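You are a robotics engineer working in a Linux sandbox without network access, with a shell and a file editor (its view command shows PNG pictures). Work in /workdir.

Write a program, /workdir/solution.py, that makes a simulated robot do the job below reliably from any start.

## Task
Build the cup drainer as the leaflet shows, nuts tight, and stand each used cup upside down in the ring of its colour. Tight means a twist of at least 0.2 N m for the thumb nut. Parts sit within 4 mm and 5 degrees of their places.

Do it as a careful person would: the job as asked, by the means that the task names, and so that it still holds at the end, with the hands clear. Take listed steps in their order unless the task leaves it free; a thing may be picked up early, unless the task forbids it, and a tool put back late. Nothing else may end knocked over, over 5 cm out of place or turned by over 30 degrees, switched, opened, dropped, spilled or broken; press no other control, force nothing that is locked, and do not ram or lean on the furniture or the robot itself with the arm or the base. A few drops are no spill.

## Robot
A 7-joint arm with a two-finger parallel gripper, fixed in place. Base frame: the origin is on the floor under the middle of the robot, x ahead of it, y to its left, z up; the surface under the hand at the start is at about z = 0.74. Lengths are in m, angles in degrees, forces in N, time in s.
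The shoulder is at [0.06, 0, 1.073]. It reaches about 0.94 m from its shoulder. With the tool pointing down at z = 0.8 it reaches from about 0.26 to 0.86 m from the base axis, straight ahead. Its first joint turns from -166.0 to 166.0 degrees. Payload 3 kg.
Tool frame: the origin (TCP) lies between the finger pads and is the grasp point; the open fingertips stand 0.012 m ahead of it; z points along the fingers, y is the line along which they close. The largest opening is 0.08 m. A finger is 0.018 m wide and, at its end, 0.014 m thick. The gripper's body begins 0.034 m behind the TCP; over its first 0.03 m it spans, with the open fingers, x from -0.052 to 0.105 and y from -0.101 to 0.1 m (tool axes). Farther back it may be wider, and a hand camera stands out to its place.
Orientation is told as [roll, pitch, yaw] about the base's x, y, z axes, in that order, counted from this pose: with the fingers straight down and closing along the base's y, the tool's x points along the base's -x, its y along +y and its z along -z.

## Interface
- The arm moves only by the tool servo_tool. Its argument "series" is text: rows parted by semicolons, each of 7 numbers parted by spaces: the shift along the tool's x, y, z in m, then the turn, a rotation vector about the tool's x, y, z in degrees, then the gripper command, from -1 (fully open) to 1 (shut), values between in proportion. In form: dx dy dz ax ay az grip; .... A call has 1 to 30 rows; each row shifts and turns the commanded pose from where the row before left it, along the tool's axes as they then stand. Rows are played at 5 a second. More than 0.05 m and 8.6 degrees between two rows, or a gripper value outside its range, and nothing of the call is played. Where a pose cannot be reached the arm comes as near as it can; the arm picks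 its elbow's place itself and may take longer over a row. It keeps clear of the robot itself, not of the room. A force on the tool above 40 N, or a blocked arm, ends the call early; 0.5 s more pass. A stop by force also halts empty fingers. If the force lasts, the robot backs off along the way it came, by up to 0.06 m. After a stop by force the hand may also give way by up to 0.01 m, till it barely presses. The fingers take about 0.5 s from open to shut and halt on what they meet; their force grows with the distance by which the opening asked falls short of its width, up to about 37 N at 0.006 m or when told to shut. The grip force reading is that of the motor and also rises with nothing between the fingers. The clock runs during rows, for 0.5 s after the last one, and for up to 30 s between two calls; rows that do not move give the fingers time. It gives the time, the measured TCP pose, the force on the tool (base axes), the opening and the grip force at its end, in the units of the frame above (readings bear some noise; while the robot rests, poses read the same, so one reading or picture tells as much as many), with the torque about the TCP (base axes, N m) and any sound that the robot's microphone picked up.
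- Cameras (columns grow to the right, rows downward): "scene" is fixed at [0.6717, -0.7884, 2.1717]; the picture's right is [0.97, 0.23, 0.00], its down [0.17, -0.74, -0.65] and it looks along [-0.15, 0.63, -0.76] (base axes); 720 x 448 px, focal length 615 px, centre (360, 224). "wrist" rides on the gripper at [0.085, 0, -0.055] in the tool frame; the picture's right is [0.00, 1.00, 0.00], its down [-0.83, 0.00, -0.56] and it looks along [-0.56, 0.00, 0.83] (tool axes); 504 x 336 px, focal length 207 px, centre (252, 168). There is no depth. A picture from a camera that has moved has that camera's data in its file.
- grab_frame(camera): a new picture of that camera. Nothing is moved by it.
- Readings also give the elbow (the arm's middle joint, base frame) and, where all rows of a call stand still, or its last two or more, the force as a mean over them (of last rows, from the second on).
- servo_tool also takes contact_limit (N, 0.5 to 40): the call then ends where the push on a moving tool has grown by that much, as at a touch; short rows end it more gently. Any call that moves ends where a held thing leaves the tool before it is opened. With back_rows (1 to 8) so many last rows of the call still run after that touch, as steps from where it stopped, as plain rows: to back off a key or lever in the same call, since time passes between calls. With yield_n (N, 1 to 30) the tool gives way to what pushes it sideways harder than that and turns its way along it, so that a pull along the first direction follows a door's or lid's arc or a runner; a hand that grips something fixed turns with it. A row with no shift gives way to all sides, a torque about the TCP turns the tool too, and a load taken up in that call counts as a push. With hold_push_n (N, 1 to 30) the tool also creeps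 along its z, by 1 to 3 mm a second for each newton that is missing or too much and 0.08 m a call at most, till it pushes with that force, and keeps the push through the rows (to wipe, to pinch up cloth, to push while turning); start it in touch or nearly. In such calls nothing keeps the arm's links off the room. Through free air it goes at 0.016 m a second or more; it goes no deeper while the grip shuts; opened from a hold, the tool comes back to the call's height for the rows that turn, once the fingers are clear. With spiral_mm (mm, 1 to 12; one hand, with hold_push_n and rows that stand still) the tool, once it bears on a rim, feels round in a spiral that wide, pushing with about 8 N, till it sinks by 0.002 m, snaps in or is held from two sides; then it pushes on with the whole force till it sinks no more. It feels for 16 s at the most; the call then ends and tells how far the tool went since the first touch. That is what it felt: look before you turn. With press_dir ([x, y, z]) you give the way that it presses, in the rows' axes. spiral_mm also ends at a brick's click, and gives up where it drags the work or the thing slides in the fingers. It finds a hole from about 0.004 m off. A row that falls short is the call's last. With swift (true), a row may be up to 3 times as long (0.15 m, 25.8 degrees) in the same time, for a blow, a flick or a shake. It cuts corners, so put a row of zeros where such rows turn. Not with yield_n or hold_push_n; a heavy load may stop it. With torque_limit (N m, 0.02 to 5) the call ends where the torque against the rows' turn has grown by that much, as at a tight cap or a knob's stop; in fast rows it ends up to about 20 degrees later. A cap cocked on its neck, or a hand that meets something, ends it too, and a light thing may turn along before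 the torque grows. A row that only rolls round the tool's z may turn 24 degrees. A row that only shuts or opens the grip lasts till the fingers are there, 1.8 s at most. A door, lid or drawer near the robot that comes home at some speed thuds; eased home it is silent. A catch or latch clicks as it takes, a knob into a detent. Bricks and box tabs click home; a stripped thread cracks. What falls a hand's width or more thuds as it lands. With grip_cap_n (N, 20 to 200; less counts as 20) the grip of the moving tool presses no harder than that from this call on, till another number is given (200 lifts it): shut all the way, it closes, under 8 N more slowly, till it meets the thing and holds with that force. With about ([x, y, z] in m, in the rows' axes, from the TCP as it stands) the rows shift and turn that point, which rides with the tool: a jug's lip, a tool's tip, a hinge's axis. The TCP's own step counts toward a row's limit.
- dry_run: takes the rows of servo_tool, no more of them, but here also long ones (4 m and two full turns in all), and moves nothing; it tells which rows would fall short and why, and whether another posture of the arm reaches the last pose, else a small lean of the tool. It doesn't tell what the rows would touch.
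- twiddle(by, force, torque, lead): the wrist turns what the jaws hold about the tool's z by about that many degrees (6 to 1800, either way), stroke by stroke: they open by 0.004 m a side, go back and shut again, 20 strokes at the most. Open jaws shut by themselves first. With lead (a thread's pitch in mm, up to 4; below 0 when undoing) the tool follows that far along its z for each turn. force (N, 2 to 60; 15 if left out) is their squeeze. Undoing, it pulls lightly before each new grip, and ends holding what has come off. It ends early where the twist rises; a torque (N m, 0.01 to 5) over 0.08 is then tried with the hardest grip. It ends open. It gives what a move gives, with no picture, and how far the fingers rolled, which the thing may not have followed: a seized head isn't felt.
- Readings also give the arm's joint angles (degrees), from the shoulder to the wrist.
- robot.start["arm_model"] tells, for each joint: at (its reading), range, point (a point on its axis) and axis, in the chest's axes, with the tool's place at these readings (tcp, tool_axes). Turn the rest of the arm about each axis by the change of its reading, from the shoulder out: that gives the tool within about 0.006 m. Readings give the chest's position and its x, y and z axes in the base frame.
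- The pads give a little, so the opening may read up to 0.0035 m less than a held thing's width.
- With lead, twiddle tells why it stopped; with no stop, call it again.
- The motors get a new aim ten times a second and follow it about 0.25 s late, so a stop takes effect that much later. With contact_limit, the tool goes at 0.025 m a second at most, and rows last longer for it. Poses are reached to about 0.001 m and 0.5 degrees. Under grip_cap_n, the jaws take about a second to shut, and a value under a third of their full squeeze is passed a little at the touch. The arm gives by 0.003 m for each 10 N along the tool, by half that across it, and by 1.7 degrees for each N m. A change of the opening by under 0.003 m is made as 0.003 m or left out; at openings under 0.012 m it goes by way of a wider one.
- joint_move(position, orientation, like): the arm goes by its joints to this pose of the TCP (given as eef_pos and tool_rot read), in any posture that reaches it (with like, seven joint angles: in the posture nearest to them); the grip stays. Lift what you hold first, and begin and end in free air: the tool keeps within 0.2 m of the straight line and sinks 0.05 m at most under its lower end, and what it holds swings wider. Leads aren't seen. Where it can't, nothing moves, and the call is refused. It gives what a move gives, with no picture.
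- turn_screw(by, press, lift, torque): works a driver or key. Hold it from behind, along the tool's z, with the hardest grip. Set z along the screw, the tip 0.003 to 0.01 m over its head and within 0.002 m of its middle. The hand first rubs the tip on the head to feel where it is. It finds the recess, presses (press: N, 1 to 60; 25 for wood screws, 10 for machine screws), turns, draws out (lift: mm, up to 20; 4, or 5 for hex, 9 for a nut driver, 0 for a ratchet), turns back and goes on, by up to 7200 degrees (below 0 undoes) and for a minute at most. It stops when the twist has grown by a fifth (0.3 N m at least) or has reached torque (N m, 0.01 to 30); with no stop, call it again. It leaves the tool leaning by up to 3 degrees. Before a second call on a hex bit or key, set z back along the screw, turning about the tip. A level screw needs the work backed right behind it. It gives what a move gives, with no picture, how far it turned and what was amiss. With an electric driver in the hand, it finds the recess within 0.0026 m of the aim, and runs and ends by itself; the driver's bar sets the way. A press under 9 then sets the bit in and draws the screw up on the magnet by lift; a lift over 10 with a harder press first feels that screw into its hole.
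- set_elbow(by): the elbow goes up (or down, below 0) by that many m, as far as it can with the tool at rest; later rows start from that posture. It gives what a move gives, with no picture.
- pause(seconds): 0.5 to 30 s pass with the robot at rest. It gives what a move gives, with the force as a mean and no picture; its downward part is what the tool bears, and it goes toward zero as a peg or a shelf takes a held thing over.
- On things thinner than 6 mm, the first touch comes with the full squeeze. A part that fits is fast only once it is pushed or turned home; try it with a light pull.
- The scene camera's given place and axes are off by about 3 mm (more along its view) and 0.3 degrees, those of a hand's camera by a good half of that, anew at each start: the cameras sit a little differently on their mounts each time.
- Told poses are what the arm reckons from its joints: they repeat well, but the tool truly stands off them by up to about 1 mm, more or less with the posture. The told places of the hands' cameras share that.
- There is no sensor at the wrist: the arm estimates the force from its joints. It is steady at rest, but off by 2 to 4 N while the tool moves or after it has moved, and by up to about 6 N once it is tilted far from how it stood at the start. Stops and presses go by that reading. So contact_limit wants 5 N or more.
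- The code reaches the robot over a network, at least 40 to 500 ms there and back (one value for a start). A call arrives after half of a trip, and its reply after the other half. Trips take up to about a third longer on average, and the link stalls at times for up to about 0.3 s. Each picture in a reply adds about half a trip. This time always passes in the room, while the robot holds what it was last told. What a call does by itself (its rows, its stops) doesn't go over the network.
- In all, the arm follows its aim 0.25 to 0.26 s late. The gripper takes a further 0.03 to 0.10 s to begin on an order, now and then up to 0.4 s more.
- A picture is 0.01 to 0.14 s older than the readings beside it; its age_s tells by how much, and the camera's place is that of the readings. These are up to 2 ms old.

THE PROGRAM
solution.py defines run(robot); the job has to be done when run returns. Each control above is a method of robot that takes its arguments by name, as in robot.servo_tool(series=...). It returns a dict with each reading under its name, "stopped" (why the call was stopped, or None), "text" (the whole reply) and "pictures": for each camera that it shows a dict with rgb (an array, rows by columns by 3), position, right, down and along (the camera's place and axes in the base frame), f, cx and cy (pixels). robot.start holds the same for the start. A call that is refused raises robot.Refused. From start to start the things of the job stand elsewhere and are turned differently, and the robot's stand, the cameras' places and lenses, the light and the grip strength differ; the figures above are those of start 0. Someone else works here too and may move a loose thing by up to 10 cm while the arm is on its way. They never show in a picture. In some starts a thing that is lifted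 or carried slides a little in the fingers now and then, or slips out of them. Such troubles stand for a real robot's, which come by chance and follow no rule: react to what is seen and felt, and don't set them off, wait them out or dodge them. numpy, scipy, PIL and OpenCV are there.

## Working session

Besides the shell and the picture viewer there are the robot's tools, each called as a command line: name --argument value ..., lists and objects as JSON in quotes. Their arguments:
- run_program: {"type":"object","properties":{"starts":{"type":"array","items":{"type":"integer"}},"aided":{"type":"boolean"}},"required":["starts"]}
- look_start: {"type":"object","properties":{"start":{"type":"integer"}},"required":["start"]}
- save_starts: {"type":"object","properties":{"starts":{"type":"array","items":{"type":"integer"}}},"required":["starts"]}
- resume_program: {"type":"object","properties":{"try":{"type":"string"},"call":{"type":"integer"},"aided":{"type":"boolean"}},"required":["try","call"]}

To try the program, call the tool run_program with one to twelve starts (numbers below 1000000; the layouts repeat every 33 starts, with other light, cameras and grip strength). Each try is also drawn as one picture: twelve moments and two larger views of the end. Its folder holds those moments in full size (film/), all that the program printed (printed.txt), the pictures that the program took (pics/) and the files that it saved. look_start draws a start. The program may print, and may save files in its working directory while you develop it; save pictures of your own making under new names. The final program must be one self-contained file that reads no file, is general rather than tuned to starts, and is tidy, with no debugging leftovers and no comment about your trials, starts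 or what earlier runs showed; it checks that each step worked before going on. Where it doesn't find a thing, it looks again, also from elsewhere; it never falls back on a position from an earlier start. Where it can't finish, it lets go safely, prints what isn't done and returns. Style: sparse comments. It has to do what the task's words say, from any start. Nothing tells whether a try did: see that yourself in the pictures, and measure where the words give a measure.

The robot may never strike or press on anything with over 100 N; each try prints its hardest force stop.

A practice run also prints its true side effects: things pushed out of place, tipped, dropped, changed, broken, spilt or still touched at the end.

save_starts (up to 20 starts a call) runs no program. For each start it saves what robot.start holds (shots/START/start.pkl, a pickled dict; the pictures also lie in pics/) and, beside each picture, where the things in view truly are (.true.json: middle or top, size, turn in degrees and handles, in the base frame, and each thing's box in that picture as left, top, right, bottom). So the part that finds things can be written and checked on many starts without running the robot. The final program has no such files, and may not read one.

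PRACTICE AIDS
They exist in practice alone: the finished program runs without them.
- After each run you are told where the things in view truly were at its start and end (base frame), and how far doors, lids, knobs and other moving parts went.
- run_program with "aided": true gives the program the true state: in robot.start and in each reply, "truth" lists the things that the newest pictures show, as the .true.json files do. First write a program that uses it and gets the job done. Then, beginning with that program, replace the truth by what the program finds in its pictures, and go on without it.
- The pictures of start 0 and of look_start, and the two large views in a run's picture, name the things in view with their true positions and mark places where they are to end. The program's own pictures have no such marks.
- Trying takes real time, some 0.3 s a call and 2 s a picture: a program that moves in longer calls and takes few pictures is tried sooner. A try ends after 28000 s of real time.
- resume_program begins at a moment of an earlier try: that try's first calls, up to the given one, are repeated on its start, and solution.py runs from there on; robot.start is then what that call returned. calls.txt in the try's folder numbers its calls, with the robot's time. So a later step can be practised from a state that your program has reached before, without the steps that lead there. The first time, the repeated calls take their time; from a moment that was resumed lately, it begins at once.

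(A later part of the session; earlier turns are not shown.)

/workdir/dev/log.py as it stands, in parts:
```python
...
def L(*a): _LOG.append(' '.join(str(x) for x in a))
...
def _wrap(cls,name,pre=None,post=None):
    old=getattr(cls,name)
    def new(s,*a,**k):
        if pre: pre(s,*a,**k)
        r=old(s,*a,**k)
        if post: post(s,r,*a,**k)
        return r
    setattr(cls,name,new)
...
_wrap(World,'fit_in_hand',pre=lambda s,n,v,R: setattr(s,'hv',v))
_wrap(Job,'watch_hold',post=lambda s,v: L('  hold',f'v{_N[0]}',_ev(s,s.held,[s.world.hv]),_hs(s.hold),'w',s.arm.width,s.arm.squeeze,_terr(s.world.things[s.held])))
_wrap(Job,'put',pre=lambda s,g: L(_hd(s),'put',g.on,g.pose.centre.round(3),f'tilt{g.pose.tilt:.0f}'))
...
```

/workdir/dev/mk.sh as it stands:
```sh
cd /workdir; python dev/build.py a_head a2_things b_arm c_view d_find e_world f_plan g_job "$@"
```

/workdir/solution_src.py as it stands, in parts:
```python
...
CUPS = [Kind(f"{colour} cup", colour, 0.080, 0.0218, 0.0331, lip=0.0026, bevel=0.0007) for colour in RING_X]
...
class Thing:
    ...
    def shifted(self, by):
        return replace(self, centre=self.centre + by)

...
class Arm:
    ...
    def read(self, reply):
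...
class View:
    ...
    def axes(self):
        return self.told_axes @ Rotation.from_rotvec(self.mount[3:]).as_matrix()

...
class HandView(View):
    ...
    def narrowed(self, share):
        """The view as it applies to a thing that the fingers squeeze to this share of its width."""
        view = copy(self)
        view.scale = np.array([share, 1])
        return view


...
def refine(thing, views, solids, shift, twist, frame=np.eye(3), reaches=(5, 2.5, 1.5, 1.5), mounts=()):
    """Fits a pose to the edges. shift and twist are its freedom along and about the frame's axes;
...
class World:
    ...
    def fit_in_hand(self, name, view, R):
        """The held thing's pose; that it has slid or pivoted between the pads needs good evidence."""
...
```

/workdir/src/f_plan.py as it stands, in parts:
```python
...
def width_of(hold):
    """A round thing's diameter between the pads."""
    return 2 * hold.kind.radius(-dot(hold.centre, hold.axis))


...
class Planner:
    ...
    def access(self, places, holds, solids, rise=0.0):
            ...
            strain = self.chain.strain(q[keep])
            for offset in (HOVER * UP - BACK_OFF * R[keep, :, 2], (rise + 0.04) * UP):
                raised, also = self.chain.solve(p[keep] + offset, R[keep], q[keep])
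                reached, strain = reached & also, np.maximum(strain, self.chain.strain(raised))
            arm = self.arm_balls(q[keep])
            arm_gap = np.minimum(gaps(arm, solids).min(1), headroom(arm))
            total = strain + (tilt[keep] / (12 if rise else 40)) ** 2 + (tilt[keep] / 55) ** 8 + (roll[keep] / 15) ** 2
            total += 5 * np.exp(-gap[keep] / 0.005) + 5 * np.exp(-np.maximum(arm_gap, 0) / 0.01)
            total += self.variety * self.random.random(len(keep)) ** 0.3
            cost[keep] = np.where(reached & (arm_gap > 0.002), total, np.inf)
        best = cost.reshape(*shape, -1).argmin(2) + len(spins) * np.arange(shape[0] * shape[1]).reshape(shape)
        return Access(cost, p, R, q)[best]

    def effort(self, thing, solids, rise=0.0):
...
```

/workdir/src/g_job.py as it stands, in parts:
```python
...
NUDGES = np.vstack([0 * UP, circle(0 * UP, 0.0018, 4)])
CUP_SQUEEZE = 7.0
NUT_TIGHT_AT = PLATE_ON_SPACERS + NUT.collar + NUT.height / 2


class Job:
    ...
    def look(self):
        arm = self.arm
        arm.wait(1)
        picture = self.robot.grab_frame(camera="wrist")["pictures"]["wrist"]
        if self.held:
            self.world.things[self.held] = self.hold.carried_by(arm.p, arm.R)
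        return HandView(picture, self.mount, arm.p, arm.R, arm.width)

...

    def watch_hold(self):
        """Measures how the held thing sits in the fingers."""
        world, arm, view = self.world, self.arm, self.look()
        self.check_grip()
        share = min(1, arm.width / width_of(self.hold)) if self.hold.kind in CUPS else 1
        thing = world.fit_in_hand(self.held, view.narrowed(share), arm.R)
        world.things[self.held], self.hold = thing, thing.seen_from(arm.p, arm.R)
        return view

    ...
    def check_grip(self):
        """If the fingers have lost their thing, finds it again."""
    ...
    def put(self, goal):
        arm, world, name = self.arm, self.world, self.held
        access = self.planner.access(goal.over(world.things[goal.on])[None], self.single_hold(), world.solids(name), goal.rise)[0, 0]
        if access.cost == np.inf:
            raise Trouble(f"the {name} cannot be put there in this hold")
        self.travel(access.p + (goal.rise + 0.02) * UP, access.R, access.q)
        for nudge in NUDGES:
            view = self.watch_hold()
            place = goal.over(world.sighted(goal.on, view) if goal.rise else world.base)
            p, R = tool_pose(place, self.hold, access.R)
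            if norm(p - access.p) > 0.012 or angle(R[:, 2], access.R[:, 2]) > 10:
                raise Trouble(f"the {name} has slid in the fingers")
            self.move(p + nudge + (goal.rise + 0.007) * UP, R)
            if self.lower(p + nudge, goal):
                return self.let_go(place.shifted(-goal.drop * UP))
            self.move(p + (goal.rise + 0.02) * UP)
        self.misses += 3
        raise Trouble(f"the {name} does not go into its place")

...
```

resume_program --try "035_start1" --call 580 --aided true

```text
start 1: the program ran to its end; ended at 1157 s after 168 calls; force stops 0; side effects: drainer cup teal is still touched; picture: runs/040_start1/film.png
truly, at the start (base frame, m): catch beaker middle [0.52, 0.509, 0.775], turned 60.0 degrees; drain hopper middle [0.266, 0.437, 0.765], turned -40.0 degrees; spacer tube middle [0.279, 0.301, 0.777], turned -94.0 degrees; spacer tube middle [0.65, 0.467, 0.777], turned -162.0 degrees; used orange cup middle [0.181, 0.72, 0.78], turned 83.0 degrees; used teal cup middle [0.341, 0.664, 0.78], turned -157.0 degrees; used green cup middle [0.086, 0.609, 0.78], turned 46.0 degrees; thumb nut middle [0.413, 0.618, 0.747], turned 30.0 degrees; thumb nut middle [0.612, 0.405, 0.747], turned -155.0 degrees; red mailer left front ear middle [0.517, 0.134, 0.741], turned to -0.0 degrees (shut 90.0, open 0.0); red mailer front wall middle [0.593, 0.056, 0.741], turned to 0.0 degrees (shut 90.0, open 0.0); red mailer left wall top middle [0.547, 0.223, 0.741], turned to 0.0 degrees (shut 90.0, open 0.0); red mailer left inner wall middle [0.525, 0.246, 0.741], turned to 0.0 degrees (shut 90.0, open 0.0); red mailer left outer wall middle [0.571, 0.2, 0.741], turned to -0.0 degrees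 (shut 90.0, open 0.0); red mailer middle [0.654, 0.117, 0.741], turned -45.0 degrees; red mailer left back ear middle [0.636, 0.254, 0.741], turned to 0.0 degrees (shut 90.0, open 0.0)
truly, at the end (base frame, m): catch beaker middle [0.34, 0.537, 0.795], turned 86.0 degrees; drain hopper middle [0.34, 0.538, 0.86], turned -45.0 degrees; spacer tube middle [0.439, 0.438, 0.797], turned -89.0 degrees; spacer tube middle [0.24, 0.638, 0.797], turned -176.0 degrees; used orange cup middle [0.283, 0.597, 0.917], turned 108.0 degrees; used teal cup middle [0.339, 0.54, 0.917], turned 147.0 degrees; used green cup middle [0.398, 0.48, 0.917], turned -38.0 degrees; thumb nut middle [0.239, 0.638, 0.884], turned -43.0 degrees; thumb nut middle [0.44, 0.437, 0.884], turned 179.0 degrees; peg board middle [0.523, 0.403, 0.753], turned -45.0 degrees; drainer leaflet middle [0.518, 0.778, 0.873], turned -37.0 degrees; red mailer left inner wall middle [0.526, 0.246, 0.742], turned to -0.0 degrees (shut 90.0, open 0.0); red mailer left wall top middle [0.549, 0.223, 0.742], turned to -0.0 degrees (shut 90.0, open 0.0)
truly, parts that move: red mailer left front ear turns from 90 (shut) to 0 (open) degrees: -0 at the start, -0 to -0 on the way, -0 at the end; red mailer front wall turns from 90 (shut) to 0 (open) degrees: 0 at the start, 0 to 0 on the way, 0 at the end; red mailer left wall top turns from 90 (shut) to 0 (open) degrees: 0 at the start, 0 to 0 on the way, -0 at the end; red mailer left inner wall turns from 90 (shut) to 0 (open) degrees: 0 at the start, 0 to 0 on the way, -0 at the end; red mailer left outer wall turns from 90 (shut) to 0 (open) degrees: -0 at the start, -0 to -0 on the way, -0 at the end; red mailer left back ear turns from 90 (shut) to 0 (open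) degrees: 0 at the start, 0 to 0 on the way, 0 at the end
(0, 0) held [-0.7  0.7] t179 z0.917 -> [ 0.7 -0.7] t180 z0.917
(3, 0) held [ 2.8 -0. ] t180 z0.917 -> [ 2.8 -0. ] t179 z0.917
(-3, 0) held [-2.8  0. ] t179 z0.917 -> [-2.1  0.7] t180 z0.917
(0, 3) held [0.  2.8] t179 z0.918 -> [0.  2.8] t179 z0.917
(0, -3) held [-0.  -2.8] t179 z0.918 -> [-0.  -2.8] t180 z0.917
(4, 0) held [ 3.5 -0.7] t180 z0.917 -> [ 2.8 -0. ] t179 z0.917
(0, 4) held [0.  2.8] t179 z0.917 -> [0.  2.8] t179 z0.917
(-4, 0) held [-3.5 -0.7] t180 z0.917 -> [-2.8  0. ] t179 z0.917
(0, -4) held [-0.  -4.2] t179 z0.917 -> [-0.7 -3.5] t180 z0.917
(3, 1.5) held [3.5 2.1] t180 z0.917 -> [2.8 1.4] t179 z0.917
(1.5, -3) held [ 1.4 -2.8] t179 z0.917 -> [ 1.4 -2.8] t180 z0.917
(-2.5, -2.5) held [-2.8 -2.8] t179 z0.917 -> [0.7 0.7] t172 z0.916
(2.5, 2.5) held [2.1 2.1] t174 z0.92 -> [0. 0.] t180 z0.917
(-2.5, 2.5) held [-2.1  2.1] t180 z0.917 -> [-1.4  1.4] t179 z0.917
```

```bash
cd /workdir; python - <<'EOF'
import re
s=open('dev/t31.py').read()
s=re.sub(r"for k,\(sh,tw\) in \{.*\}\.items", "for k,(sh,tw) in {'tight':([0.001,0.0005,0.001],[2,1,1]),'s1':([0.0001,0.0005,0.0001],[2,0.1,0.1]),'s2':([0.0001,0.001,0.0001],[3,0.1,0.1]),'s3':([0.0003,0.001,0.0005],[3,0.3,0.1]),'s4':([0.0003,0.0007,0.001],[3,0.5,0.1])}.items",s)
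open('dev/t31.py','w').write(s)
EOF
python dev/t31.py '023_*' '035_*' 2>&1 | head -15
```

```text
('prior', 'survey') [0.01 0.46] [1.02 1.03] [2.6 2.2]
('prior', 'sighted') [-0.41  0.42] [0.96 1.06] [2.1 2.3]
('fih', 'survey') [-0.16  0.33] [0.86 0.94] [1.9 2.3]
('fih', 'sighted') [-0.58  0.3 ] [0.82 0.99] [2.2 2.4]
('tight', 'survey') [-0.48  0.1 ] [0.81 0.79] [2.4 2.5]
('tight', 'sighted') [-0.91  0.06] [0.79 0.86] [2.7 2.3]
('s1', 'survey') [-0.17  0.24] [0.86 1.05] [1.9 2.9]
('s1', 'sighted') [-0.6  0.2] [0.82 1.11] [2.2 2.8]
('s2', 'survey') [-0.17  0.32] [0.86 0.96] [1.9 2.5]
('s2', 'sighted') [-0.6   0.28] [0.82 1.05] [2.2 2.7]
('s3', 'survey') [-0.23  0.16] [0.85 0.96] [1.9 2.8]
('s3', 'sighted') [-0.65  0.12] [0.81 1.02] [2.3 2.7]
('s4', 'survey') [-0.22  0.15] [0.85 0.94] [2.  2.7]
('s4', 'sighted') [-0.65  0.11] [0.8 1. ] [2.3 2.5]
('true', 'off') [ 0.49 -0.55] [0.84 0.94] [2.8 2.3]
```

```bash
cd /workdir; python - <<'EOF'
s=open('src/g_job.py').read()
s=s.replace('''    def watch_hold(self):
        """Measures how the held thing sits in the fingers."""
        world, arm, view = self.world, self.arm, self.look()
        self.check_grip()
        share = min(1, arm.width / width_of(self.hold)) if self.hold.kind in CUPS else 1
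        thing = world.fit_in_hand(self.held, view.narrowed(share), arm.R)
''','''    def watch_hold(self, closely=False):
        """Measures how the held thing sits in the fingers."""
        world, arm, view = self.world, self.arm, self.look()
        self.check_grip()
        squeezed = view.narrowed(min(1, arm.width / width_of(self.hold)) if self.hold.kind in CUPS else 1)
        thing = world.fit_in_hand(self.held, squeezed, arm.R)
        if closely and thing.kind in CUPS:
            thing = refine(thing, [squeezed], [], [0.001, 0.0005, 0.001], [2, 1, 1], arm.R).shifted(arm.R @ CUP_OUTLINE_BIAS)
''')
s=s.replace("view = self.watch_hold()\n            place","view = self.watch_hold(closely=goal.rise > 0)\n            place")
s=s.replace("CUP_SQUEEZE = 7.0\n","CUP_SQUEEZE = 7.0\nCUP_OUTLINE_BIAS = 0.0009 * X\n")
open('src/g_job.py','w').write(s)
s=open('src/f_plan.py').read()
s=s.replace('''            total += self.variety * self.random.random(len(keep)) ** 0.3
''','''            total += self.variety * self.random.random(len(keep)) ** 0.3
            if rise and places.kind in CUPS:
                # The hold is least sure along the tool's x, and a cup stands best when it is off along the plate's axes.
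                total += 3 * np.sin(np.radians(2 * spin[keep])) ** 2
''')
open('src/f_plan.py','w').write(s)
s=open('dev/log.py').read()
s=s.replace("_wrap(Job,'watch_hold',post=lambda s,v: L(","_wrap(Job,'watch_hold',post=lambda s,v,closely=0: L(")
open('dev/log.py','w').write(s)
EOF
cat dev/t16.py; echo; cat dev/t17.py; echo; cat dev/mock.py | head -70
```

```text
exec(open('/workdir/dev/lib.py').read())
for s in (map(int,sys.argv[1:]) if sys.argv[1:] else range(33)):
    w,ch=layout(s); pl=Planner(ch,w); out=[]
    for n in PARTS:
        if n not in w.things: continue
        t=w.things[n]; r=norm(t.centre[:2]-[0.06,0]); a=pl.access(t[None],holds_of(t.kind),w.solids(*PARTS))[0]; c=a.cost+holds_of(t.kind).costs
        if c.min()>3 or r>0.84: i=np.argmin(c); out.append(f"{n} r{r:.3f} c{c.min():.1f} n{np.isfinite(c).sum()} t{angle(a.R[i][:,2],-UP):.0f} q4={a.q[i][3]:.0f}"+(f' tilt{t.tilt:.0f}' if t.tilt>1 else ''))
    if out: print(s,'; '.join(out),flush=True)

exec(open('/workdir/dev/lib.py').read())
def rep(s,n,k=8,N=400000,sm=0.010):
    rng=np.random.default_rng(1)
    w,ch=layout(s); ch.low-=5; ch.high+=5; ch.low[3]=30; pl=Planner(ch,w); t=w.things[n]; so=w.solids(*PARTS); kind=t.kind
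    lean=rng.uniform(-180,180,N); ax=tool(0,lean).transpose(0,2,1); along=rng.uniform(-1,1,N)*max(0,kind.height/2-0.008)
    off=np.c_[rng.uniform(-0.005,0.005,N),np.zeros(N),rng.uniform(0.004,sm,N)]; c=off-along[:,None]*ax[...,2]
    R=t.axes@turn(UP,rng.uniform(0,360,N))@ax.transpose(0,2,1); p=t.centre-np.einsum('nij,nj->ni',R,c)
    i=np.flatnonzero((angle(R[...,2],-UP)<70)&(norm(p-0.207*R[...,2]-[0.06,0,1.073])<0.81))
    hb=hand_balls(2*kind.foot+0.014); B=posed(hb,p[i],R[i]); m=headroom(B)>0.0015; i,B=i[m],B[m]; g=gaps(B,so).min(1); m=g>0.001; i,g=i[m],g[m]
    q,ok=ch.solve(p[i],R[i]); i,g,q=i[ok],g[ok],q[ok]; A=gaps(pl.arm_balls(q),so); ga=A.min(1); print(s,n,len(i),(ga>0.002).sum())
    for j in np.argsort(-np.minimum(g,ga))[:k]:
        a=i[j]; print(f"  off{(off[a]*1e3).round()} along{along[a]*1e3:.0f} tilt{angle(R[a,:,2],-UP):.0f} yaw{bearing(-R[a,:,0]):.0f} roll{angle(R[a,:,1],UP)-90:.0f} g{g[j]*1e3:.0f} arm{ga[j]*1e3:.0f}#{A[j].argmin()} {q[j].round()}")
rep(6,'first nut',5); rep(26,'second spacer',8)

exec(open('/workdir/dev/lib.py').read())
REAL=(World.refit,World.merit,World.evidence)
class R0:
    Refused=KeyError
    def __init__(s,P): s.start=P
def go(s,p,R):
    q,ok=s.chain.solve(p[None],R[None],s.q[None].astype(float)); 
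    if not ok[0]: OUT.append('UNREACH')
    s.q=q[0]; s.p=s.aim=p; s.R=s.aim_R=R
Arm.line=lambda s,p,R=None,**k: go(s,p,s.aim_R if R is None else R) or ('torque' if 'torque_limit' in k else None)
def sw(s,ps,Rs,q): s.q=q; s.p=s.aim=ps[-1]; s.R=s.aim_R=Rs[-1]
Arm.swing=sw; Arm.wait=lambda s,n=2: None; Arm.twiddle=lambda s,**k:'torque'
def jaws(s,w,**k): s.width=w if w else 0.028
Arm.jaws=jaws
Job.look=lambda s: (s.held and s.world.things.__setitem__(s.held,s.hold.carried_by(s.arm.p,s.arm.R)),None)[1]
Job.watch=lambda s,n: None; Job.watch_hold=lambda s: s.look(); Job.check_grip=lambda s: None
World.sighted=lambda s,n,v: s.things[n]; World.refit=lambda s,n,V,t=None: t or s.things[n]; World.merit=lambda *a:1; World.evidence=lambda *a,**k:(1,1)
World.confirm=lambda s,n,V,e: s.things.__setitem__(n,e) or True; Job.grip_gently=lambda s,w: s.arm.jaws(0.05)
Job.search=lambda s,n: OUT.append('search')
_p=Job.put; _t=Job.take
def put(s,g):
    _p(s,g); OUT.append(f"{angle(s.arm.R[:,2],-UP):.0f}"+('' if g.rise else f"@{g.pose.centre[0]:.2f},{g.pose.centre[1]:.2f}"))
def take(s,n,h,a,l): OUT.append(f"|{n.split()[-1][:2] if 'cup' not in n else n[0].upper()}{angle(a.R[:,2],-UP):.0f}"+(f"c{a.cost:.0f}" if a.cost>4 else '')); _t(s,n,h,a,l)
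Job.put=put; Job.take=take
_print=print
def print(*a): OUT.append('['+' '.join(map(str,a))[10:50]+']') if 'built' not in str(a) else 0
def survey(job):
    DD=[d for d in glob.glob(f'/workdir/runs/015_start{job.s}') if job.s!=14]
    if DD:
        V,T,ms,mw=loadrun(DD[0]); w=job.world; M=(World.refit,World.merit,World.evidence); World.refit,World.merit,World.evidence=REAL
        w.find_base(V,(mw,ms)); w.find_surroundings(V)
        for n in PARTS:
            if not w.find(n,V): OUT.append('no '+n)
            elif PARTS[n] is NUT and w.things[n].tilt>30: w.things[n]=w.with_collar(n,V)
        World.refit,World.merit,World.evidence=M
        return
    P=job.robot.start; w=job.world; v=View(P['pictures']['scene'],np.zeros(6)); v.__class__=HandView
    w.find_base([v]); w.find_surroundings([v]); w.table=np.array([[-0.315,-0.235],[0.885,0.565]])
    T=json.load(open(f'/workdir/shots/{job.s}/pics/000_scene.true.json')); T=T if isinstance(T,list) else T['things']
    for n,k in PARTS.items():
        c=[t for t in T if k.name in t['name']]
        if not c: OUT.append('no '+n); continue
        t=c[-1 if 'second' in n else 0]; ax=turn(UP,t['yaw']) if k is HOPPER else np.eye(3)
        th=Thing(k,np.array(t['centre'])+UP*(0.017 if k is HOPPER else k.collar/2),ax)
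        if t.get('tilt'):
            o=[Thing(k,np.array(t['centre']),axes_about(turn(heading(a),float(t['tilt']))@UP)) for a in np.arange(0,360,10.)]
            th=max(o,key=lambda x:evidence(x,[v],[],0.002)[0])
        w.things[n]=th
Job.survey=survey
for s in map(int,sys.argv[1:] if __name__=="__main__" and "mock" in sys.argv[0] else []):
    OUT=[]; t0=time.time(); Job.s=s; run(R0(pickle.load(open(f'/workdir/shots/{s}/start.pkl','rb')))); _print(s,' '.join(OUT).replace(' |','|')[:520],round(time.time()-t0),flush=True)
```

```bash
cd /workdir; sed -i 's/Job.watch_hold=lambda s: s.look()/Job.watch_hold=lambda s,closely=0: s.look()/' dev/mock.py; sh dev/mk.sh dev/log.py; cp solution.py /tmp/sol_a.py; python dev/t16.py 6 26 5 17 19 25 31; python dev/t17.py
```

```text
6 teal cup r0.856 c1.1 n10 t20 q4=45; first nut r0.883 cinf n0 t180 q4=0
26 teal cup r0.899 c3.6 n6 t40 q4=39; second spacer r0.890 cinf n0 t133 q4=0 tilt47; second nut r0.710 c3.3 n12 t0 q4=85
5 beaker r0.878 c2.2 n8 t30 q4=41; second nut r0.647 c3.3 n12 t0 q4=103
17 teal cup r0.873 c1.6 n8 t30 q4=49
19 beaker r0.876 c1.9 n8 t30 q4=44
31 beaker r0.874 c1.6 n8 t30 q4=45
6 first nut 453 12
  off[ 1.  0. 10.] along0 tilt39 yaw-120 roll0 g19 arm8#2 [  17.   95.   51.   35.  -41.   27. -207.]
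  off[-4.  0. 10.] along-0 tilt42 yaw-121 roll0 g21 arm6#2 [  16.   96.   53.   35.  -42.   25. -207.]
  off[-3.  0.  8.] along0 tilt43 yaw-121 roll0 g18 arm6#2 [  16.   96.   54.   36.  -43.   23. -207.]
  off[-1.  0.  8.] along0 tilt41 yaw-121 roll0 g19 arm6#2 [  17.   96.   53.   33.  -42.   26. -207.]
  off[ 1.  0. 10.] along-0 tilt37 yaw-121 roll0 g22 arm5#2 [  20.   94.   46.   32.  -35.   30. -207.]
26 second spacer 643 0
  off[0. 0. 9.] along-7 tilt52 yaw-134 roll-5 g2 arm-14#1 [  -6.   92.   47.   48.  -40.    6. -207.]
  off[5. 0. 9.] along-4 tilt51 yaw-135 roll-4 g2 arm-14#1 [  -7.   93.   50.   47.  -43.    9. -207.]
  off[1. 0. 9.] along-7 tilt50 yaw-135 roll-2 g4 arm-16#2 [  -9.   97.   58.   45.  -51.   15. -207.]
  off[ 4.  0. 10.] along-13 tilt46 yaw-136 roll-1 g2 arm-17#2 [ -11.   97.   61.   46.  -53.   20. -207.]
  off[-4.  0.  9.] along2 tilt59 yaw-130 roll-8 g1 arm-17#1 [  -2.   96.   45.   42.  -39.   -2. -207.]
  off[-1.  0.  7.] along-6 tilt53 yaw-134 roll-5 g4 arm-17#1 [  -5.   93.   47.   45.  -40.    6. -207.]
  off[3. 0. 8.] along-13 tilt46 yaw-136 roll-1 g2 arm-18#2 [ -10.   97.   60.   45.  -53.   19. -207.]
  off[-3.  0.  5.] along-8 tilt55 yaw-133 roll-7 g1 arm-18#1 [  -3.   93.   43.   44.  -37.    2. -207.]
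```

run_program --starts '[1,9,10,11,12,17,18,19]' --aided true

```text
start 1: the program ran to its end; ended at 1089 s after 635 calls; force stops 0; side effects: none; picture: runs/041_start1/film.png
truly, at the start (base frame, m): catch beaker middle [0.52, 0.509, 0.775], turned 60.0 degrees; drain hopper middle [0.266, 0.437, 0.765], turned -40.0 degrees; spacer tube middle [0.279, 0.301, 0.777], turned -94.0 degrees; spacer tube middle [0.65, 0.467, 0.777], turned -162.0 degrees; used orange cup middle [0.181, 0.72, 0.78], turned 83.0 degrees; used teal cup middle [0.341, 0.664, 0.78], turned -157.0 degrees; used green cup middle [0.086, 0.609, 0.78], turned 46.0 degrees; thumb nut middle [0.413, 0.618, 0.747], turned 30.0 degrees; thumb nut middle [0.612, 0.405, 0.747], turned -155.0 degrees; red mailer left front ear middle [0.517, 0.134, 0.741], turned to -0.0 degrees (shut 90.0, open 0.0); red mailer front wall middle [0.593, 0.056, 0.741], turned to 0.0 degrees (shut 90.0, open 0.0); red mailer left wall top middle [0.547, 0.223, 0.741], turned to 0.0 degrees (shut 90.0, open 0.0); red mailer left inner wall middle [0.525, 0.246, 0.741], turned to 0.0 degrees (shut 90.0, open 0.0); red mailer left outer wall middle [0.571, 0.2, 0.741], turned to -0.0 degrees (shut 90.0, open 0.0); red mailer middle [0.654, 0.117, 0.741], turned -45.0 degrees; red mailer left back ear middle [0.636, 0.254, 0.741], turned to 0.0 degrees (shut 90.0, open 0.0)
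truly, at the end (base frame, m): catch beaker middle [0.339, 0.538, 0.795], turned 126.0 degrees; drain hopper middle [0.34, 0.538, 0.86], turned -45.0 degrees; spacer tube middle [0.44, 0.437, 0.797], turned -100.0 degrees; spacer tube middle [0.239, 0.638, 0.797], turned -159.0 degrees; used orange cup middle [0.282, 0.597, 0.917], turned -28.0 degrees; used teal cup middle [0.34, 0.538, 0.917], turned -176.0 degrees; used green cup middle [0.4, 0.479, 0.917], turned -37.0 degrees; thumb nut middle [0.239, 0.638, 0.884], turned -37.0 degrees; thumb nut middle [0.44, 0.437, 0.884], turned 179.0 degrees; drainer leaflet middle [0.518, 0.778, 0.873], turned -37.0 degrees; peg board middle [0.523, 0.403, 0.753], turned -45.0 degrees
truly, parts that move: red mailer left front ear turns from 90 (shut) to 0 (open) degrees: -0 at the start, -0 to -0 on the way, -0 at the end; red mailer front wall turns from 90 (shut) to 0 (open) degrees: 0 at the start, 0 to 0 on the way, 0 at the end; red mailer left wall top turns from 90 (shut) to 0 (open) degrees: 0 at the start, 0 to 0 on the way, -0 at the end; red mailer left inner wall turns from 90 (shut) to 0 (open) degrees: 0 at the start, 0 to 0 on the way, -0 at the end; red mailer left outer wall turns from 90 (shut) to 0 (open) degrees: -0 at the start, -0 to -0 on the way, 0 at the end; red mailer left back ear turns from 90 (shut) to 0 (open) degrees: 0 at the start, -0.1 to 0 on the way, -0 at the end; red mailer left lid wing turns from 90 (shut) to 0 (open) degrees: 0 at the start, -0.1 to 0 on the way, -0.1 at the end; red mailer back wall turns from 90 (shut) to 0 (open) degrees: -0 at the start, -0 to -0 on the way, -0 at the end
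the first spacer is not in the fingers x1 | the first nut lies differently x1 | The drainer is built and the cups stand in their rings. x1

start 9: the program ran to its end; ended at 1065 s after 618 calls; force stops 0; side effects: none; picture: runs/041_start9/film.png
truly, at the start (base frame, m): catch beaker middle [0.598, 0.083, 0.775], turned -54.0 degrees; drain hopper middle [0.377, 0.295, 0.765], turned -34.0 degrees; spacer tube middle [0.594, 0.194, 0.777], turned -143.0 degrees; spacer tube middle [0.807, 0.253, 0.777], turned 24.0 degrees; used orange cup middle [0.299, 0.547, 0.78], turned 19.0 degrees; used teal cup middle [0.41, 0.61, 0.78], turned -138.0 degrees; used green cup middle [0.238, 0.463, 0.78], turned -130.0 degrees; thumb nut middle [0.641, 0.327, 0.747], turned 18.0 degrees; thumb nut middle [0.61, 0.424, 0.747], turned -129.0 degrees
truly, at the end (base frame, m): catch beaker middle [0.481, 0.396, 0.795], turned -9.0 degrees; drain hopper middle [0.48, 0.396, 0.86], turned -45.0 degrees; spacer tube middle [0.381, 0.496, 0.797], turned -108.0 degrees; spacer tube middle [0.581, 0.296, 0.797], turned 70.0 degrees; used orange cup middle [0.424, 0.455, 0.917], turned 101.0 degrees; used teal cup middle [0.48, 0.397, 0.917], turned -169.0 degrees; used green cup middle [0.539, 0.339, 0.917], turned -91.0 degrees; thumb nut middle [0.581, 0.296, 0.884], turned -26.0 degrees; thumb nut middle [0.38, 0.496, 0.884], turned 105.0 degrees; drainer leaflet middle [0.739, 0.564, 0.873], turned -59.0 degrees; peg board middle [0.682, 0.26, 0.753], turned -37.0 degrees
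truly, parts that move: red mailer left inner wall turns from 90 (shut) to 0 (open) degrees: 0 at the start, 0 to 0 on the way, -0 at the end; red mailer left wall top turns from 90 (shut) to 0 (open) degrees: 0 at the start, 0 to 0 on the way, -0 at the end; red mailer left front ear turns from 90 (shut) to 0 (open) degrees: -0 at the start, -0.1 to -0 on the way, -0.1 at the end; red mailer left outer wall turns from 90 (shut) to 0 (open) degrees: -0 at the start, -0 to -0 on the way, 0 at the end; red mailer left back ear turns from 90 (shut) to 0 (open) degrees: 0 at the start, 0 to 0 on the way, 0 at the end; red mailer front wall turns from 90 (shut) to 0 (open) degrees: 0 at the start, -0.2 to 0 on the way, -0.2 at the end; red mailer left lid wing turns from 90 (shut) to 0 (open) degrees: 0 at the start, 0 to 0 on the way, 0 at the end; red mailer back wall turns from 90 (shut) to 0 (open) degrees: -0 at the start, -0 to -0 on the way, -0 at the end
the teal cup is not in the fingers x1 | The drainer is built and the cups stand in their rings. x1

start 10: the program ran to its end; ended at 1203 s after 640 calls; force stops 0; side effects: none; picture: runs/041_start10/film.png
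truly, at the start (base frame, m): catch beaker middle [0.369, 0.338, 0.775], turned -162.0 degrees; drain hopper middle [0.18, 0.514, 0.765], turned -52.0 degrees; spacer tube middle [0.333, 0.739, 0.777], turned -92.0 degrees; spacer tube middle [0.351, 0.261, 0.777], turned -45.0 degrees; used orange cup middle [0.094, 0.767, 0.78], turned -58.0 degrees; used teal cup middle [0.372, 0.669, 0.78], turned -93.0 degrees; used green cup middle [0.027, 0.696, 0.78], turned -45.0 degrees; thumb nut middle [0.258, 0.734, 0.747], turned 82.0 degrees; thumb nut middle [0.634, 0.567, 0.747], turned -25.0 degrees; red mailer left inner wall middle [0.454, 0.317, 0.741], turned to 0.0 degrees (shut 90.0, open 0.0); peg board middle [0.453, 0.474, 0.753], turned -45.0 degrees; red mailer left wall top middle [0.477, 0.294, 0.741], turned to 0.0 degrees (shut 90.0, open 0.0); red mailer left outer wall middle [0.5, 0.271, 0.741], turned to -0.0 degrees (shut 90.0, open 0.0); red mailer left front ear middle [0.446, 0.205, 0.741], turned to -0.0 degrees (shut 90.0, open 0.0)
truly, at the end (base frame, m): catch beaker middle [0.268, 0.608, 0.795], turned -157.0 degrees; drain hopper middle [0.269, 0.608, 0.86], turned -45.0 degrees; spacer tube middle [0.168, 0.709, 0.797], turned -48.0 degrees; spacer tube middle [0.368, 0.507, 0.797], turned -30.0 degrees; used orange cup middle [0.211, 0.666, 0.917], turned -66.0 degrees; used teal cup middle [0.269, 0.608, 0.917], turned 104.0 degrees; used green cup middle [0.327, 0.55, 0.917], turned -50.0 degrees; thumb nut middle [0.168, 0.709, 0.884], turned -22.0 degrees; thumb nut middle [0.369, 0.508, 0.884], turned 38.0 degrees; drainer leaflet middle [0.489, 0.791, 0.873], turned -42.0 degrees; peg board middle [0.453, 0.474, 0.753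], turned -45.0 degrees
truly, parts that move: red mailer left inner wall turns from 90 (shut) to 0 (open) degrees: 0 at the start, 0 to 0 on the way, -0 at the end; red mailer left wall top turns from 90 (shut) to 0 (open) degrees: 0 at the start, 0 to 0 on the way, -0 at the end; red mailer left outer wall turns from 90 (shut) to 0 (open) degrees: -0 at the start, -0 to -0 on the way, 0 at the end; red mailer left front ear turns from 90 (shut) to 0 (open) degrees: -0 at the start, -0 to -0 on the way, -0 at the end; red mailer left back ear turns from 90 (shut) to 0 (open) degrees: 0 at the start, -0.2 to 0 on the way, -0 at the end; red mailer left lid wing turns from 90 (shut) to 0 (open) degrees: 0 at the start, -0.1 to 0 on the way, -0 at the end; red mailer back wall turns from 90 (shut) to 0 (open) degrees: -0 at the start, -0 to -0 on the way, -0 at the end; red mailer front wall turns from 90 (shut) to 0 (open) degrees: 0 at the start, 0 to 0 on the way, 0 at the end
The drainer is built and the cups stand in their rings. x1

start 11: the program ran to its end; ended at 1145 s after 617 calls; force stops 0; side effects: none; picture: runs/041_start11/film.png
truly, at the start (base frame, m): catch beaker middle [0.616, 0.086, 0.775], turned 17.0 degrees; drain hopper middle [0.421, 0.216, 0.765], turned 136.0 degrees; spacer tube middle [0.625, 0.409, 0.777], turned -66.0 degrees; spacer tube middle [0.757, 0.159, 0.777], turned 58.0 degrees; used orange cup middle [0.341, 0.452, 0.78], turned 135.0 degrees; used teal cup middle [0.571, 0.473, 0.78], turned -154.0 degrees; used green cup middle [0.258, 0.383, 0.78], turned -32.0 degrees; thumb nut middle [0.643, 0.005, 0.747], turned -49.0 degrees; thumb nut middle [0.715, 0.326, 0.747], turned 88.0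 degrees; red mailer left inner wall middle [0.737, 0.034, 0.741], turned to 0.0 degrees (shut 90.0, open 0.0); peg board middle [0.753, 0.205, 0.753], turned -55.0 degrees; red mailer left wall top middle [0.76, 0.011, 0.741], turned to 0.0 degrees (shut 90.0, open 0.0)
truly, at the end (base frame, m): catch beaker middle [0.552, 0.326, 0.795], turned -28.0 degrees; drain hopper middle [0.552, 0.325, 0.86], turned -45.0 degrees; spacer tube middle [0.653, 0.225, 0.797], turned 149.0 degrees; used orange cup middle [0.494, 0.384, 0.917], turned -23.0 degrees; used teal cup middle [0.553, 0.324, 0.917], turned -18.0 degrees; used green cup middle [0.612, 0.265, 0.917], turned 43.0 degrees; thumb nut middle [0.652, 0.225, 0.884], turned 8.0 degrees; drainer leaflet middle [0.757, 0.549, 0.873], turned -40.0 degrees; peg board middle [0.753, 0.205, 0.753], turned -55.0 degrees
truly, parts that move: red mailer left inner wall turns from 90 (shut) to 0 (open) degrees: 0 at the start, 0 to 0.3 on the way, -0 at the end; red mailer left wall top turns from 90 (shut) to 0 (open) degrees: 0 at the start, -0.1 to 0.1 on the way, 0 at the end; red mailer left outer wall turns from 90 (shut) to 0 (open) degrees: -0 at the start, -0.1 to -0 on the way, 0 at the end; red mailer left back ear turns from 90 (shut) to 0 (open) degrees: 0 at the start, 0 to 0 on the way, -0 at the end; red mailer left front ear turns from 90 (shut) to 0 (open) degrees: -0 at the start, -0 to -0 on the way, 0 at the end; red mailer left lid wing turns from 90 (shut) to 0 (open) degrees: 0 at the start, 0 to 0 on the way, -0 at the end; red mailer back wall turns from 90 (shut) to 0 (open) degrees: -0 at the start, -0 to -0 on the way, -0 at the end; red mailer lid turns from 90 (shut) to 0 (open) degrees: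 -0 at the start, -0 to -0 on the way, 0 at the end
The drainer is built and the cups stand in their rings. x1

start 12: the program ran to its end; ended at 1463 s after 712 calls; force stops 0; side effects: none; picture: runs/041_start12/film.png
truly, at the start (base frame, m): catch beaker middle [0.718, 0.28, 0.775], turned 57.0 degrees; drain hopper middle [0.339, 0.359, 0.765], turned 132.0 degrees; spacer tube middle [0.595, 0.393, 0.777], turned 22.0 degrees; spacer tube middle [0.432, 0.162, 0.777], turned -148.0 degrees; used orange cup middle [0.176, 0.546, 0.78], turned 33.0 degrees; used teal cup middle [0.353, 0.711, 0.78], turned 13.0 degrees; used green cup middle [0.414, 0.608, 0.78], turned 65.0 degrees; thumb nut middle [0.636, 0.252, 0.747], turned 63.0 degrees; thumb nut middle [0.566, 0.497, 0.747], turned 27.0 degrees; red mailer left front ear middle [0.587, 0.064, 0.741], turned to -0.0 degrees (shut 90.0, open 0.0); red mailer left wall top middle [0.618, 0.153, 0.741], turned to 0.0 degrees (shut 90.0, open 0.0); red mailer left outer wall middle [0.641, 0.129, 0.741], turned to -0.0 degrees (shut 90.0, open 0.0); red mailer front wall middle [0.664, -0.015, 0.741], turned to 0.0 degrees (shut 90.0, open 0.0); red mailer left inner wall middle [0.595, 0.175, 0.741], turned to 0.0 degrees (shut 90.0, open 0.0); red mailer middle [0.725, 0.046, 0.741], turned -45.0 degrees; red mailer left back ear middle [0.707, 0.184, 0.741], turned to 0.0 degrees (shut 90.0, open 0.0)
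truly, at the end (base frame, m): catch beaker middle [0.411, 0.466, 0.795], turned 132.0 degrees; drain hopper middle [0.41, 0.465, 0.86], turned -45.0 degrees; spacer tube middle [0.511, 0.367, 0.797], turned -93.0 degrees; spacer tube middle [0.31, 0.568, 0.797], turned -11.0 degrees; used orange cup middle [0.352, 0.525, 0.917], turned -1.0 degrees; used teal cup middle [0.41, 0.466, 0.917], turned 141.0 degrees; used green cup middle [0.469, 0.409, 0.917], turned 63.0 degrees; thumb nut middle [0.511, 0.366, 0.884], turned 74.0 degrees; thumb nut middle [0.31, 0.567, 0.884], turned -129.0 degrees; drainer leaflet middle [0.682, 0.593, 0.873], turned -49.0 degrees; peg board middle [0.594, 0.332, 0.753], turned -45.0 degrees
truly, parts that move: red mailer left front ear turns from 90 (shut) to 0 (open) degrees: -0 at the start, -0 to -0 on the way, -0 at the end; red mailer left wall top turns from 90 (shut) to 0 (open) degrees: 0 at the start, 0 to 0 on the way, -0 at the end; red mailer left outer wall turns from 90 (shut) to 0 (open) degrees: -0 at the start, -0 to -0 on the way, -0 at the end; red mailer front wall turns from 90 (shut) to 0 (open) degrees: 0 at the start, 0 to 0 on the way, 0 at the end; red mailer left inner wall turns from 90 (shut) to 0 (open) degrees: 0 at the start, 0 to 0 on the way, -0 at the end; red mailer left back ear turns from 90 (shut) to 0 (open) degrees: 0 at the start, 0 to 0 on the way, -0 at the end; red mailer back wall turns from 90 (shut) to 0 (open) degrees: -0 at the start, -0 to -0 on the way, -0 at the end; red mailer left lid wing turns from 90 (shut) to 0 (open) degrees: 0 at the start, -0.1 to 0 on the way, 0 at the end
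not where it was: second nut x1 | the first nut lies differently x1 | The drainer is built and the cups stand in their rings. x1

start 17: the program ran to its end; ended at 1304 s after 623 calls; force stops 0; side effects: none; picture: runs/041_start17/film.png
truly, at the start (base frame, m): catch beaker middle [0.631, 0.291, 0.775], turned 174.0 degrees; drain hopper middle [0.379, 0.43, 0.765], turned -91.0 degrees; spacer tube middle [0.454, 0.334, 0.777], turned -39.0 degrees; spacer tube middle [0.426, 0.197, 0.777], turned 138.0 degrees; used orange cup middle [0.614, 0.56, 0.78], turned -31.0 degrees; used teal cup middle [0.547, 0.724, 0.78], turned 41.0 degrees; used green cup middle [0.363, 0.669, 0.78], turned 41.0 degrees; thumb nut middle [0.336, 0.232, 0.747], turned -143.0 degrees; thumb nut middle [0.534, 0.142, 0.747], turned 67.0 degrees
truly, at the end (base frame, m): catch beaker middle [0.519, 0.44, 0.795], turned 155.0 degrees; drain hopper middle [0.52, 0.441, 0.86], turned -90.0 degrees; spacer tube middle [0.52, 0.298, 0.797], turned -21.0 degrees; spacer tube middle [0.519, 0.582, 0.797], turned -101.0 degrees; used orange cup middle [0.522, 0.523, 0.917], turned -147.0 degrees; used teal cup middle [0.522, 0.441, 0.917], turned -138.0 degrees; used green cup middle [0.517, 0.359, 0.917], turned -97.0 degrees; thumb nut middle [0.52, 0.298, 0.884], turned -109.0 degrees; thumb nut middle [0.52, 0.582, 0.884], turned 179.0 degrees; drainer leaflet middle [0.803, 0.352, 0.873], turned -88.0 degrees; peg board middle [0.555, 0.215, 0.753], turned -90.0 degrees
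truly, parts that move: red mailer left inner wall turns from 90 (shut) to 0 (open) degrees: 0 at the start, 0 to 0 on the way, -0 at the end; red mailer left wall top turns from 90 (shut) to 0 (open) degrees: 0 at the start, 0 to 0 on the way, -0 at the end; red mailer left outer wall turns from 90 (shut) to 0 (open) degrees: -0 at the start, -0 to -0 on the way, 0 at the end; red mailer left back ear turns from 90 (shut) to 0 (open) degrees: 0 at the start, 0 to 0 on the way, 0 at the end; red mailer left front ear turns from 90 (shut) to 0 (open) degrees: -0 at the start, -0 to -0 on the way, -0 at the end; red mailer back wall turns from 90 (shut) to 0 (open) degrees: -0 at the start, -0 to -0 on the way, -0 at the end; red mailer left lid wing turns from 90 (shut) to 0 (open) degrees: 0 at the start, -0.1 to 0 on the way, -0 at the end; red mailer front wall turns from 90 (shut) to 0 (open) degrees: 0 at the start, 0 to 0 on the way, 0 at the end
The drainer is built and the cups stand in their rings. x1

start 18: the program ran to its end; ended at 1255 s after 593 calls; force stops 0; side effects: none; picture: runs/041_start18/film.png
truly, at the start (base frame, m): catch beaker middle [0.258, -0.489, 0.775], turned -172.0 degrees; drain hopper middle [0.497, -0.285, 0.765], turned -138.0 degrees; spacer tube middle [0.581, -0.53, 0.777], turned -52.0 degrees; spacer tube middle [0.456, -0.651, 0.777], turned 95.0 degrees; used orange cup middle [0.815, -0.258, 0.78], turned -54.0 degrees; used teal cup middle [0.695, -0.473, 0.78], turned 6.0 degrees; used green cup middle [0.672, -0.145, 0.78], turned -45.0 degrees; thumb nut middle [0.395, -0.601, 0.747], turned -120.0 degrees; thumb nut middle [0.324, -0.41, 0.747], turned 141.0 degrees
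truly, at the end (base frame, m): catch beaker middle [0.608, -0.411, 0.795], turned -177.0 degrees; drain hopper middle [0.608, -0.41, 0.86], turned -135.0 degrees; spacer tube middle [0.708, -0.31, 0.797], turned -107.0 degrees; used orange cup middle [0.667, -0.352, 0.917], turned 97.0 degrees; used teal cup middle [0.607, -0.412, 0.917], turned -58.0 degrees; used green cup middle [0.55, -0.468, 0.917], turned 151.0 degrees; thumb nut middle [0.708, -0.31, 0.884], turned -151.0 degrees; thumb nut middle [0.508, -0.511, 0.884], turned -179.0 degrees; peg board middle [0.474, -0.594, 0.753], turned -135.0 degrees; drainer leaflet middle [0.85, -0.59, 0.873], turned -129.0 degrees
truly, parts that move: red mailer left inner wall turns from 90 (shut) to 0 (open) degrees: 0 at the start, -0.1 to 0.1 on the way, 0 at the end; red mailer left wall top turns from 90 (shut) to 0 (open) degrees: 0 at the start, 0 to 0.1 on the way, -0 at the end; red mailer left outer wall turns from 90 (shut) to 0 (open) degrees: -0 at the start, -0 to -0 on the way, -0 at the end; red mailer left back ear turns from 90 (shut) to 0 (open) degrees: 0 at the start, 0 to 0 on the way, 0 at the end; red mailer left front ear turns from 90 (shut) to 0 (open) degrees: -0 at the start, -0 to -0 on the way, 0 at the end; red mailer left lid wing turns from 90 (shut) to 0 (open) degrees: 0 at the start, 0 to 0 on the way, 0 at the end; red mailer back wall turns from 90 (shut) to 0 (open) degrees: -0 at the start, -0 to -0 on the way, -0 at the end; red mailer front wall turns from 90 (shut) to 0 (open) degrees: 0 at the start, 0 to 0.1 on the way, 0.1 at the end
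The drainer is built and the cups stand in their rings. x1

start 19: the program ran to its end; ended at 1477 s after 895 calls; force stops 0; side effects: none; picture: runs/041_start19/film.png
truly, at the start (base frame, m): catch beaker middle [0.825, 0.426, 0.775], turned 141.0 degrees; drain hopper middle [0.385, 0.425, 0.765], turned 135.0 degrees; spacer tube middle [0.513, 0.231, 0.777], turned -59.0 degrees; spacer tube middle [0.581, 0.31, 0.777], turned 19.0 degrees; used orange cup middle [0.322, 0.697, 0.78], turned -133.0 degrees; used teal cup middle [0.455, 0.722, 0.78], turned -55.0 degrees; used green cup middle [0.189, 0.558, 0.78], turned 146.0 degrees; thumb nut middle [0.619, 0.555, 0.747], turned 172.0 degrees; thumb nut middle [0.65, 0.499, 0.747], turned -15.0 degrees
truly, at the end (base frame, m): catch beaker middle [0.482, 0.538, 0.795], turned -14.0 degrees; drain hopper middle [0.481, 0.538, 0.86], turned -45.0 degrees; spacer tube middle [0.581, 0.437, 0.797], turned 102.0 degrees; spacer tube middle [0.381, 0.637, 0.797], turned 100.0 degrees; used orange cup middle [0.422, 0.595, 0.917], turned 6.0 degrees; used teal cup middle [0.481, 0.538, 0.917], turned -36.0 degrees; used green cup middle [0.538, 0.478, 0.917], turned -96.0 degrees; thumb nut middle [0.581, 0.437, 0.884], turned -21.0 degrees; peg board middle [0.665, 0.403, 0.753], turned -45.0 degrees; drainer leaflet middle [0.732, 0.725, 0.873], turned -33.0 degrees
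truly, parts that move: red mailer left inner wall turns from 90 (shut) to 0 (open) degrees: 0 at the start, 0 to 0.2 on the way, -0 at the end; red mailer left wall top turns from 90 (shut) to 0 (open) degrees: 0 at the start, -0.2 to 0.6 on the way, -0 at the end; red mailer left outer wall turns from 90 (shut) to 0 (open) degrees: -0 at the start, -0 to -0 on the way, 0 at the end; red mailer left back ear turns from 90 (shut) to 0 (open) degrees: 0 at the start, 0 to 0 on the way, 0 at the end; red mailer left front ear turns from 90 (shut) to 0 (open) degrees: -0 at the start, -0 to -0 on the way, 0 at the end; red mailer left lid wing turns from 90 (shut) to 0 (open) degrees: 0 at the start, 0 to 0 on the way, -0 at the end; red mailer back wall turns from 90 (shut) to 0 (open) degrees: -0 at the start, -0 to -0 on the way, -0 at the end; red mailer lid turns from 90 (shut) to 0 (open) degrees: -0 at the start, -0 to -0 on the way, 0 at the end
stopped in row 2: the held thing left the tool; the commande x1 | the first spacer is not in the fingers x1 | the held thing left the tool; the commanded pose is now the  x1 | the second spacer is not in the fingers x1 | not where it was: hopper x2 | there is no way to put the second spacer down x12 | The drainer is built and the cups stand in their rings. x1
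```

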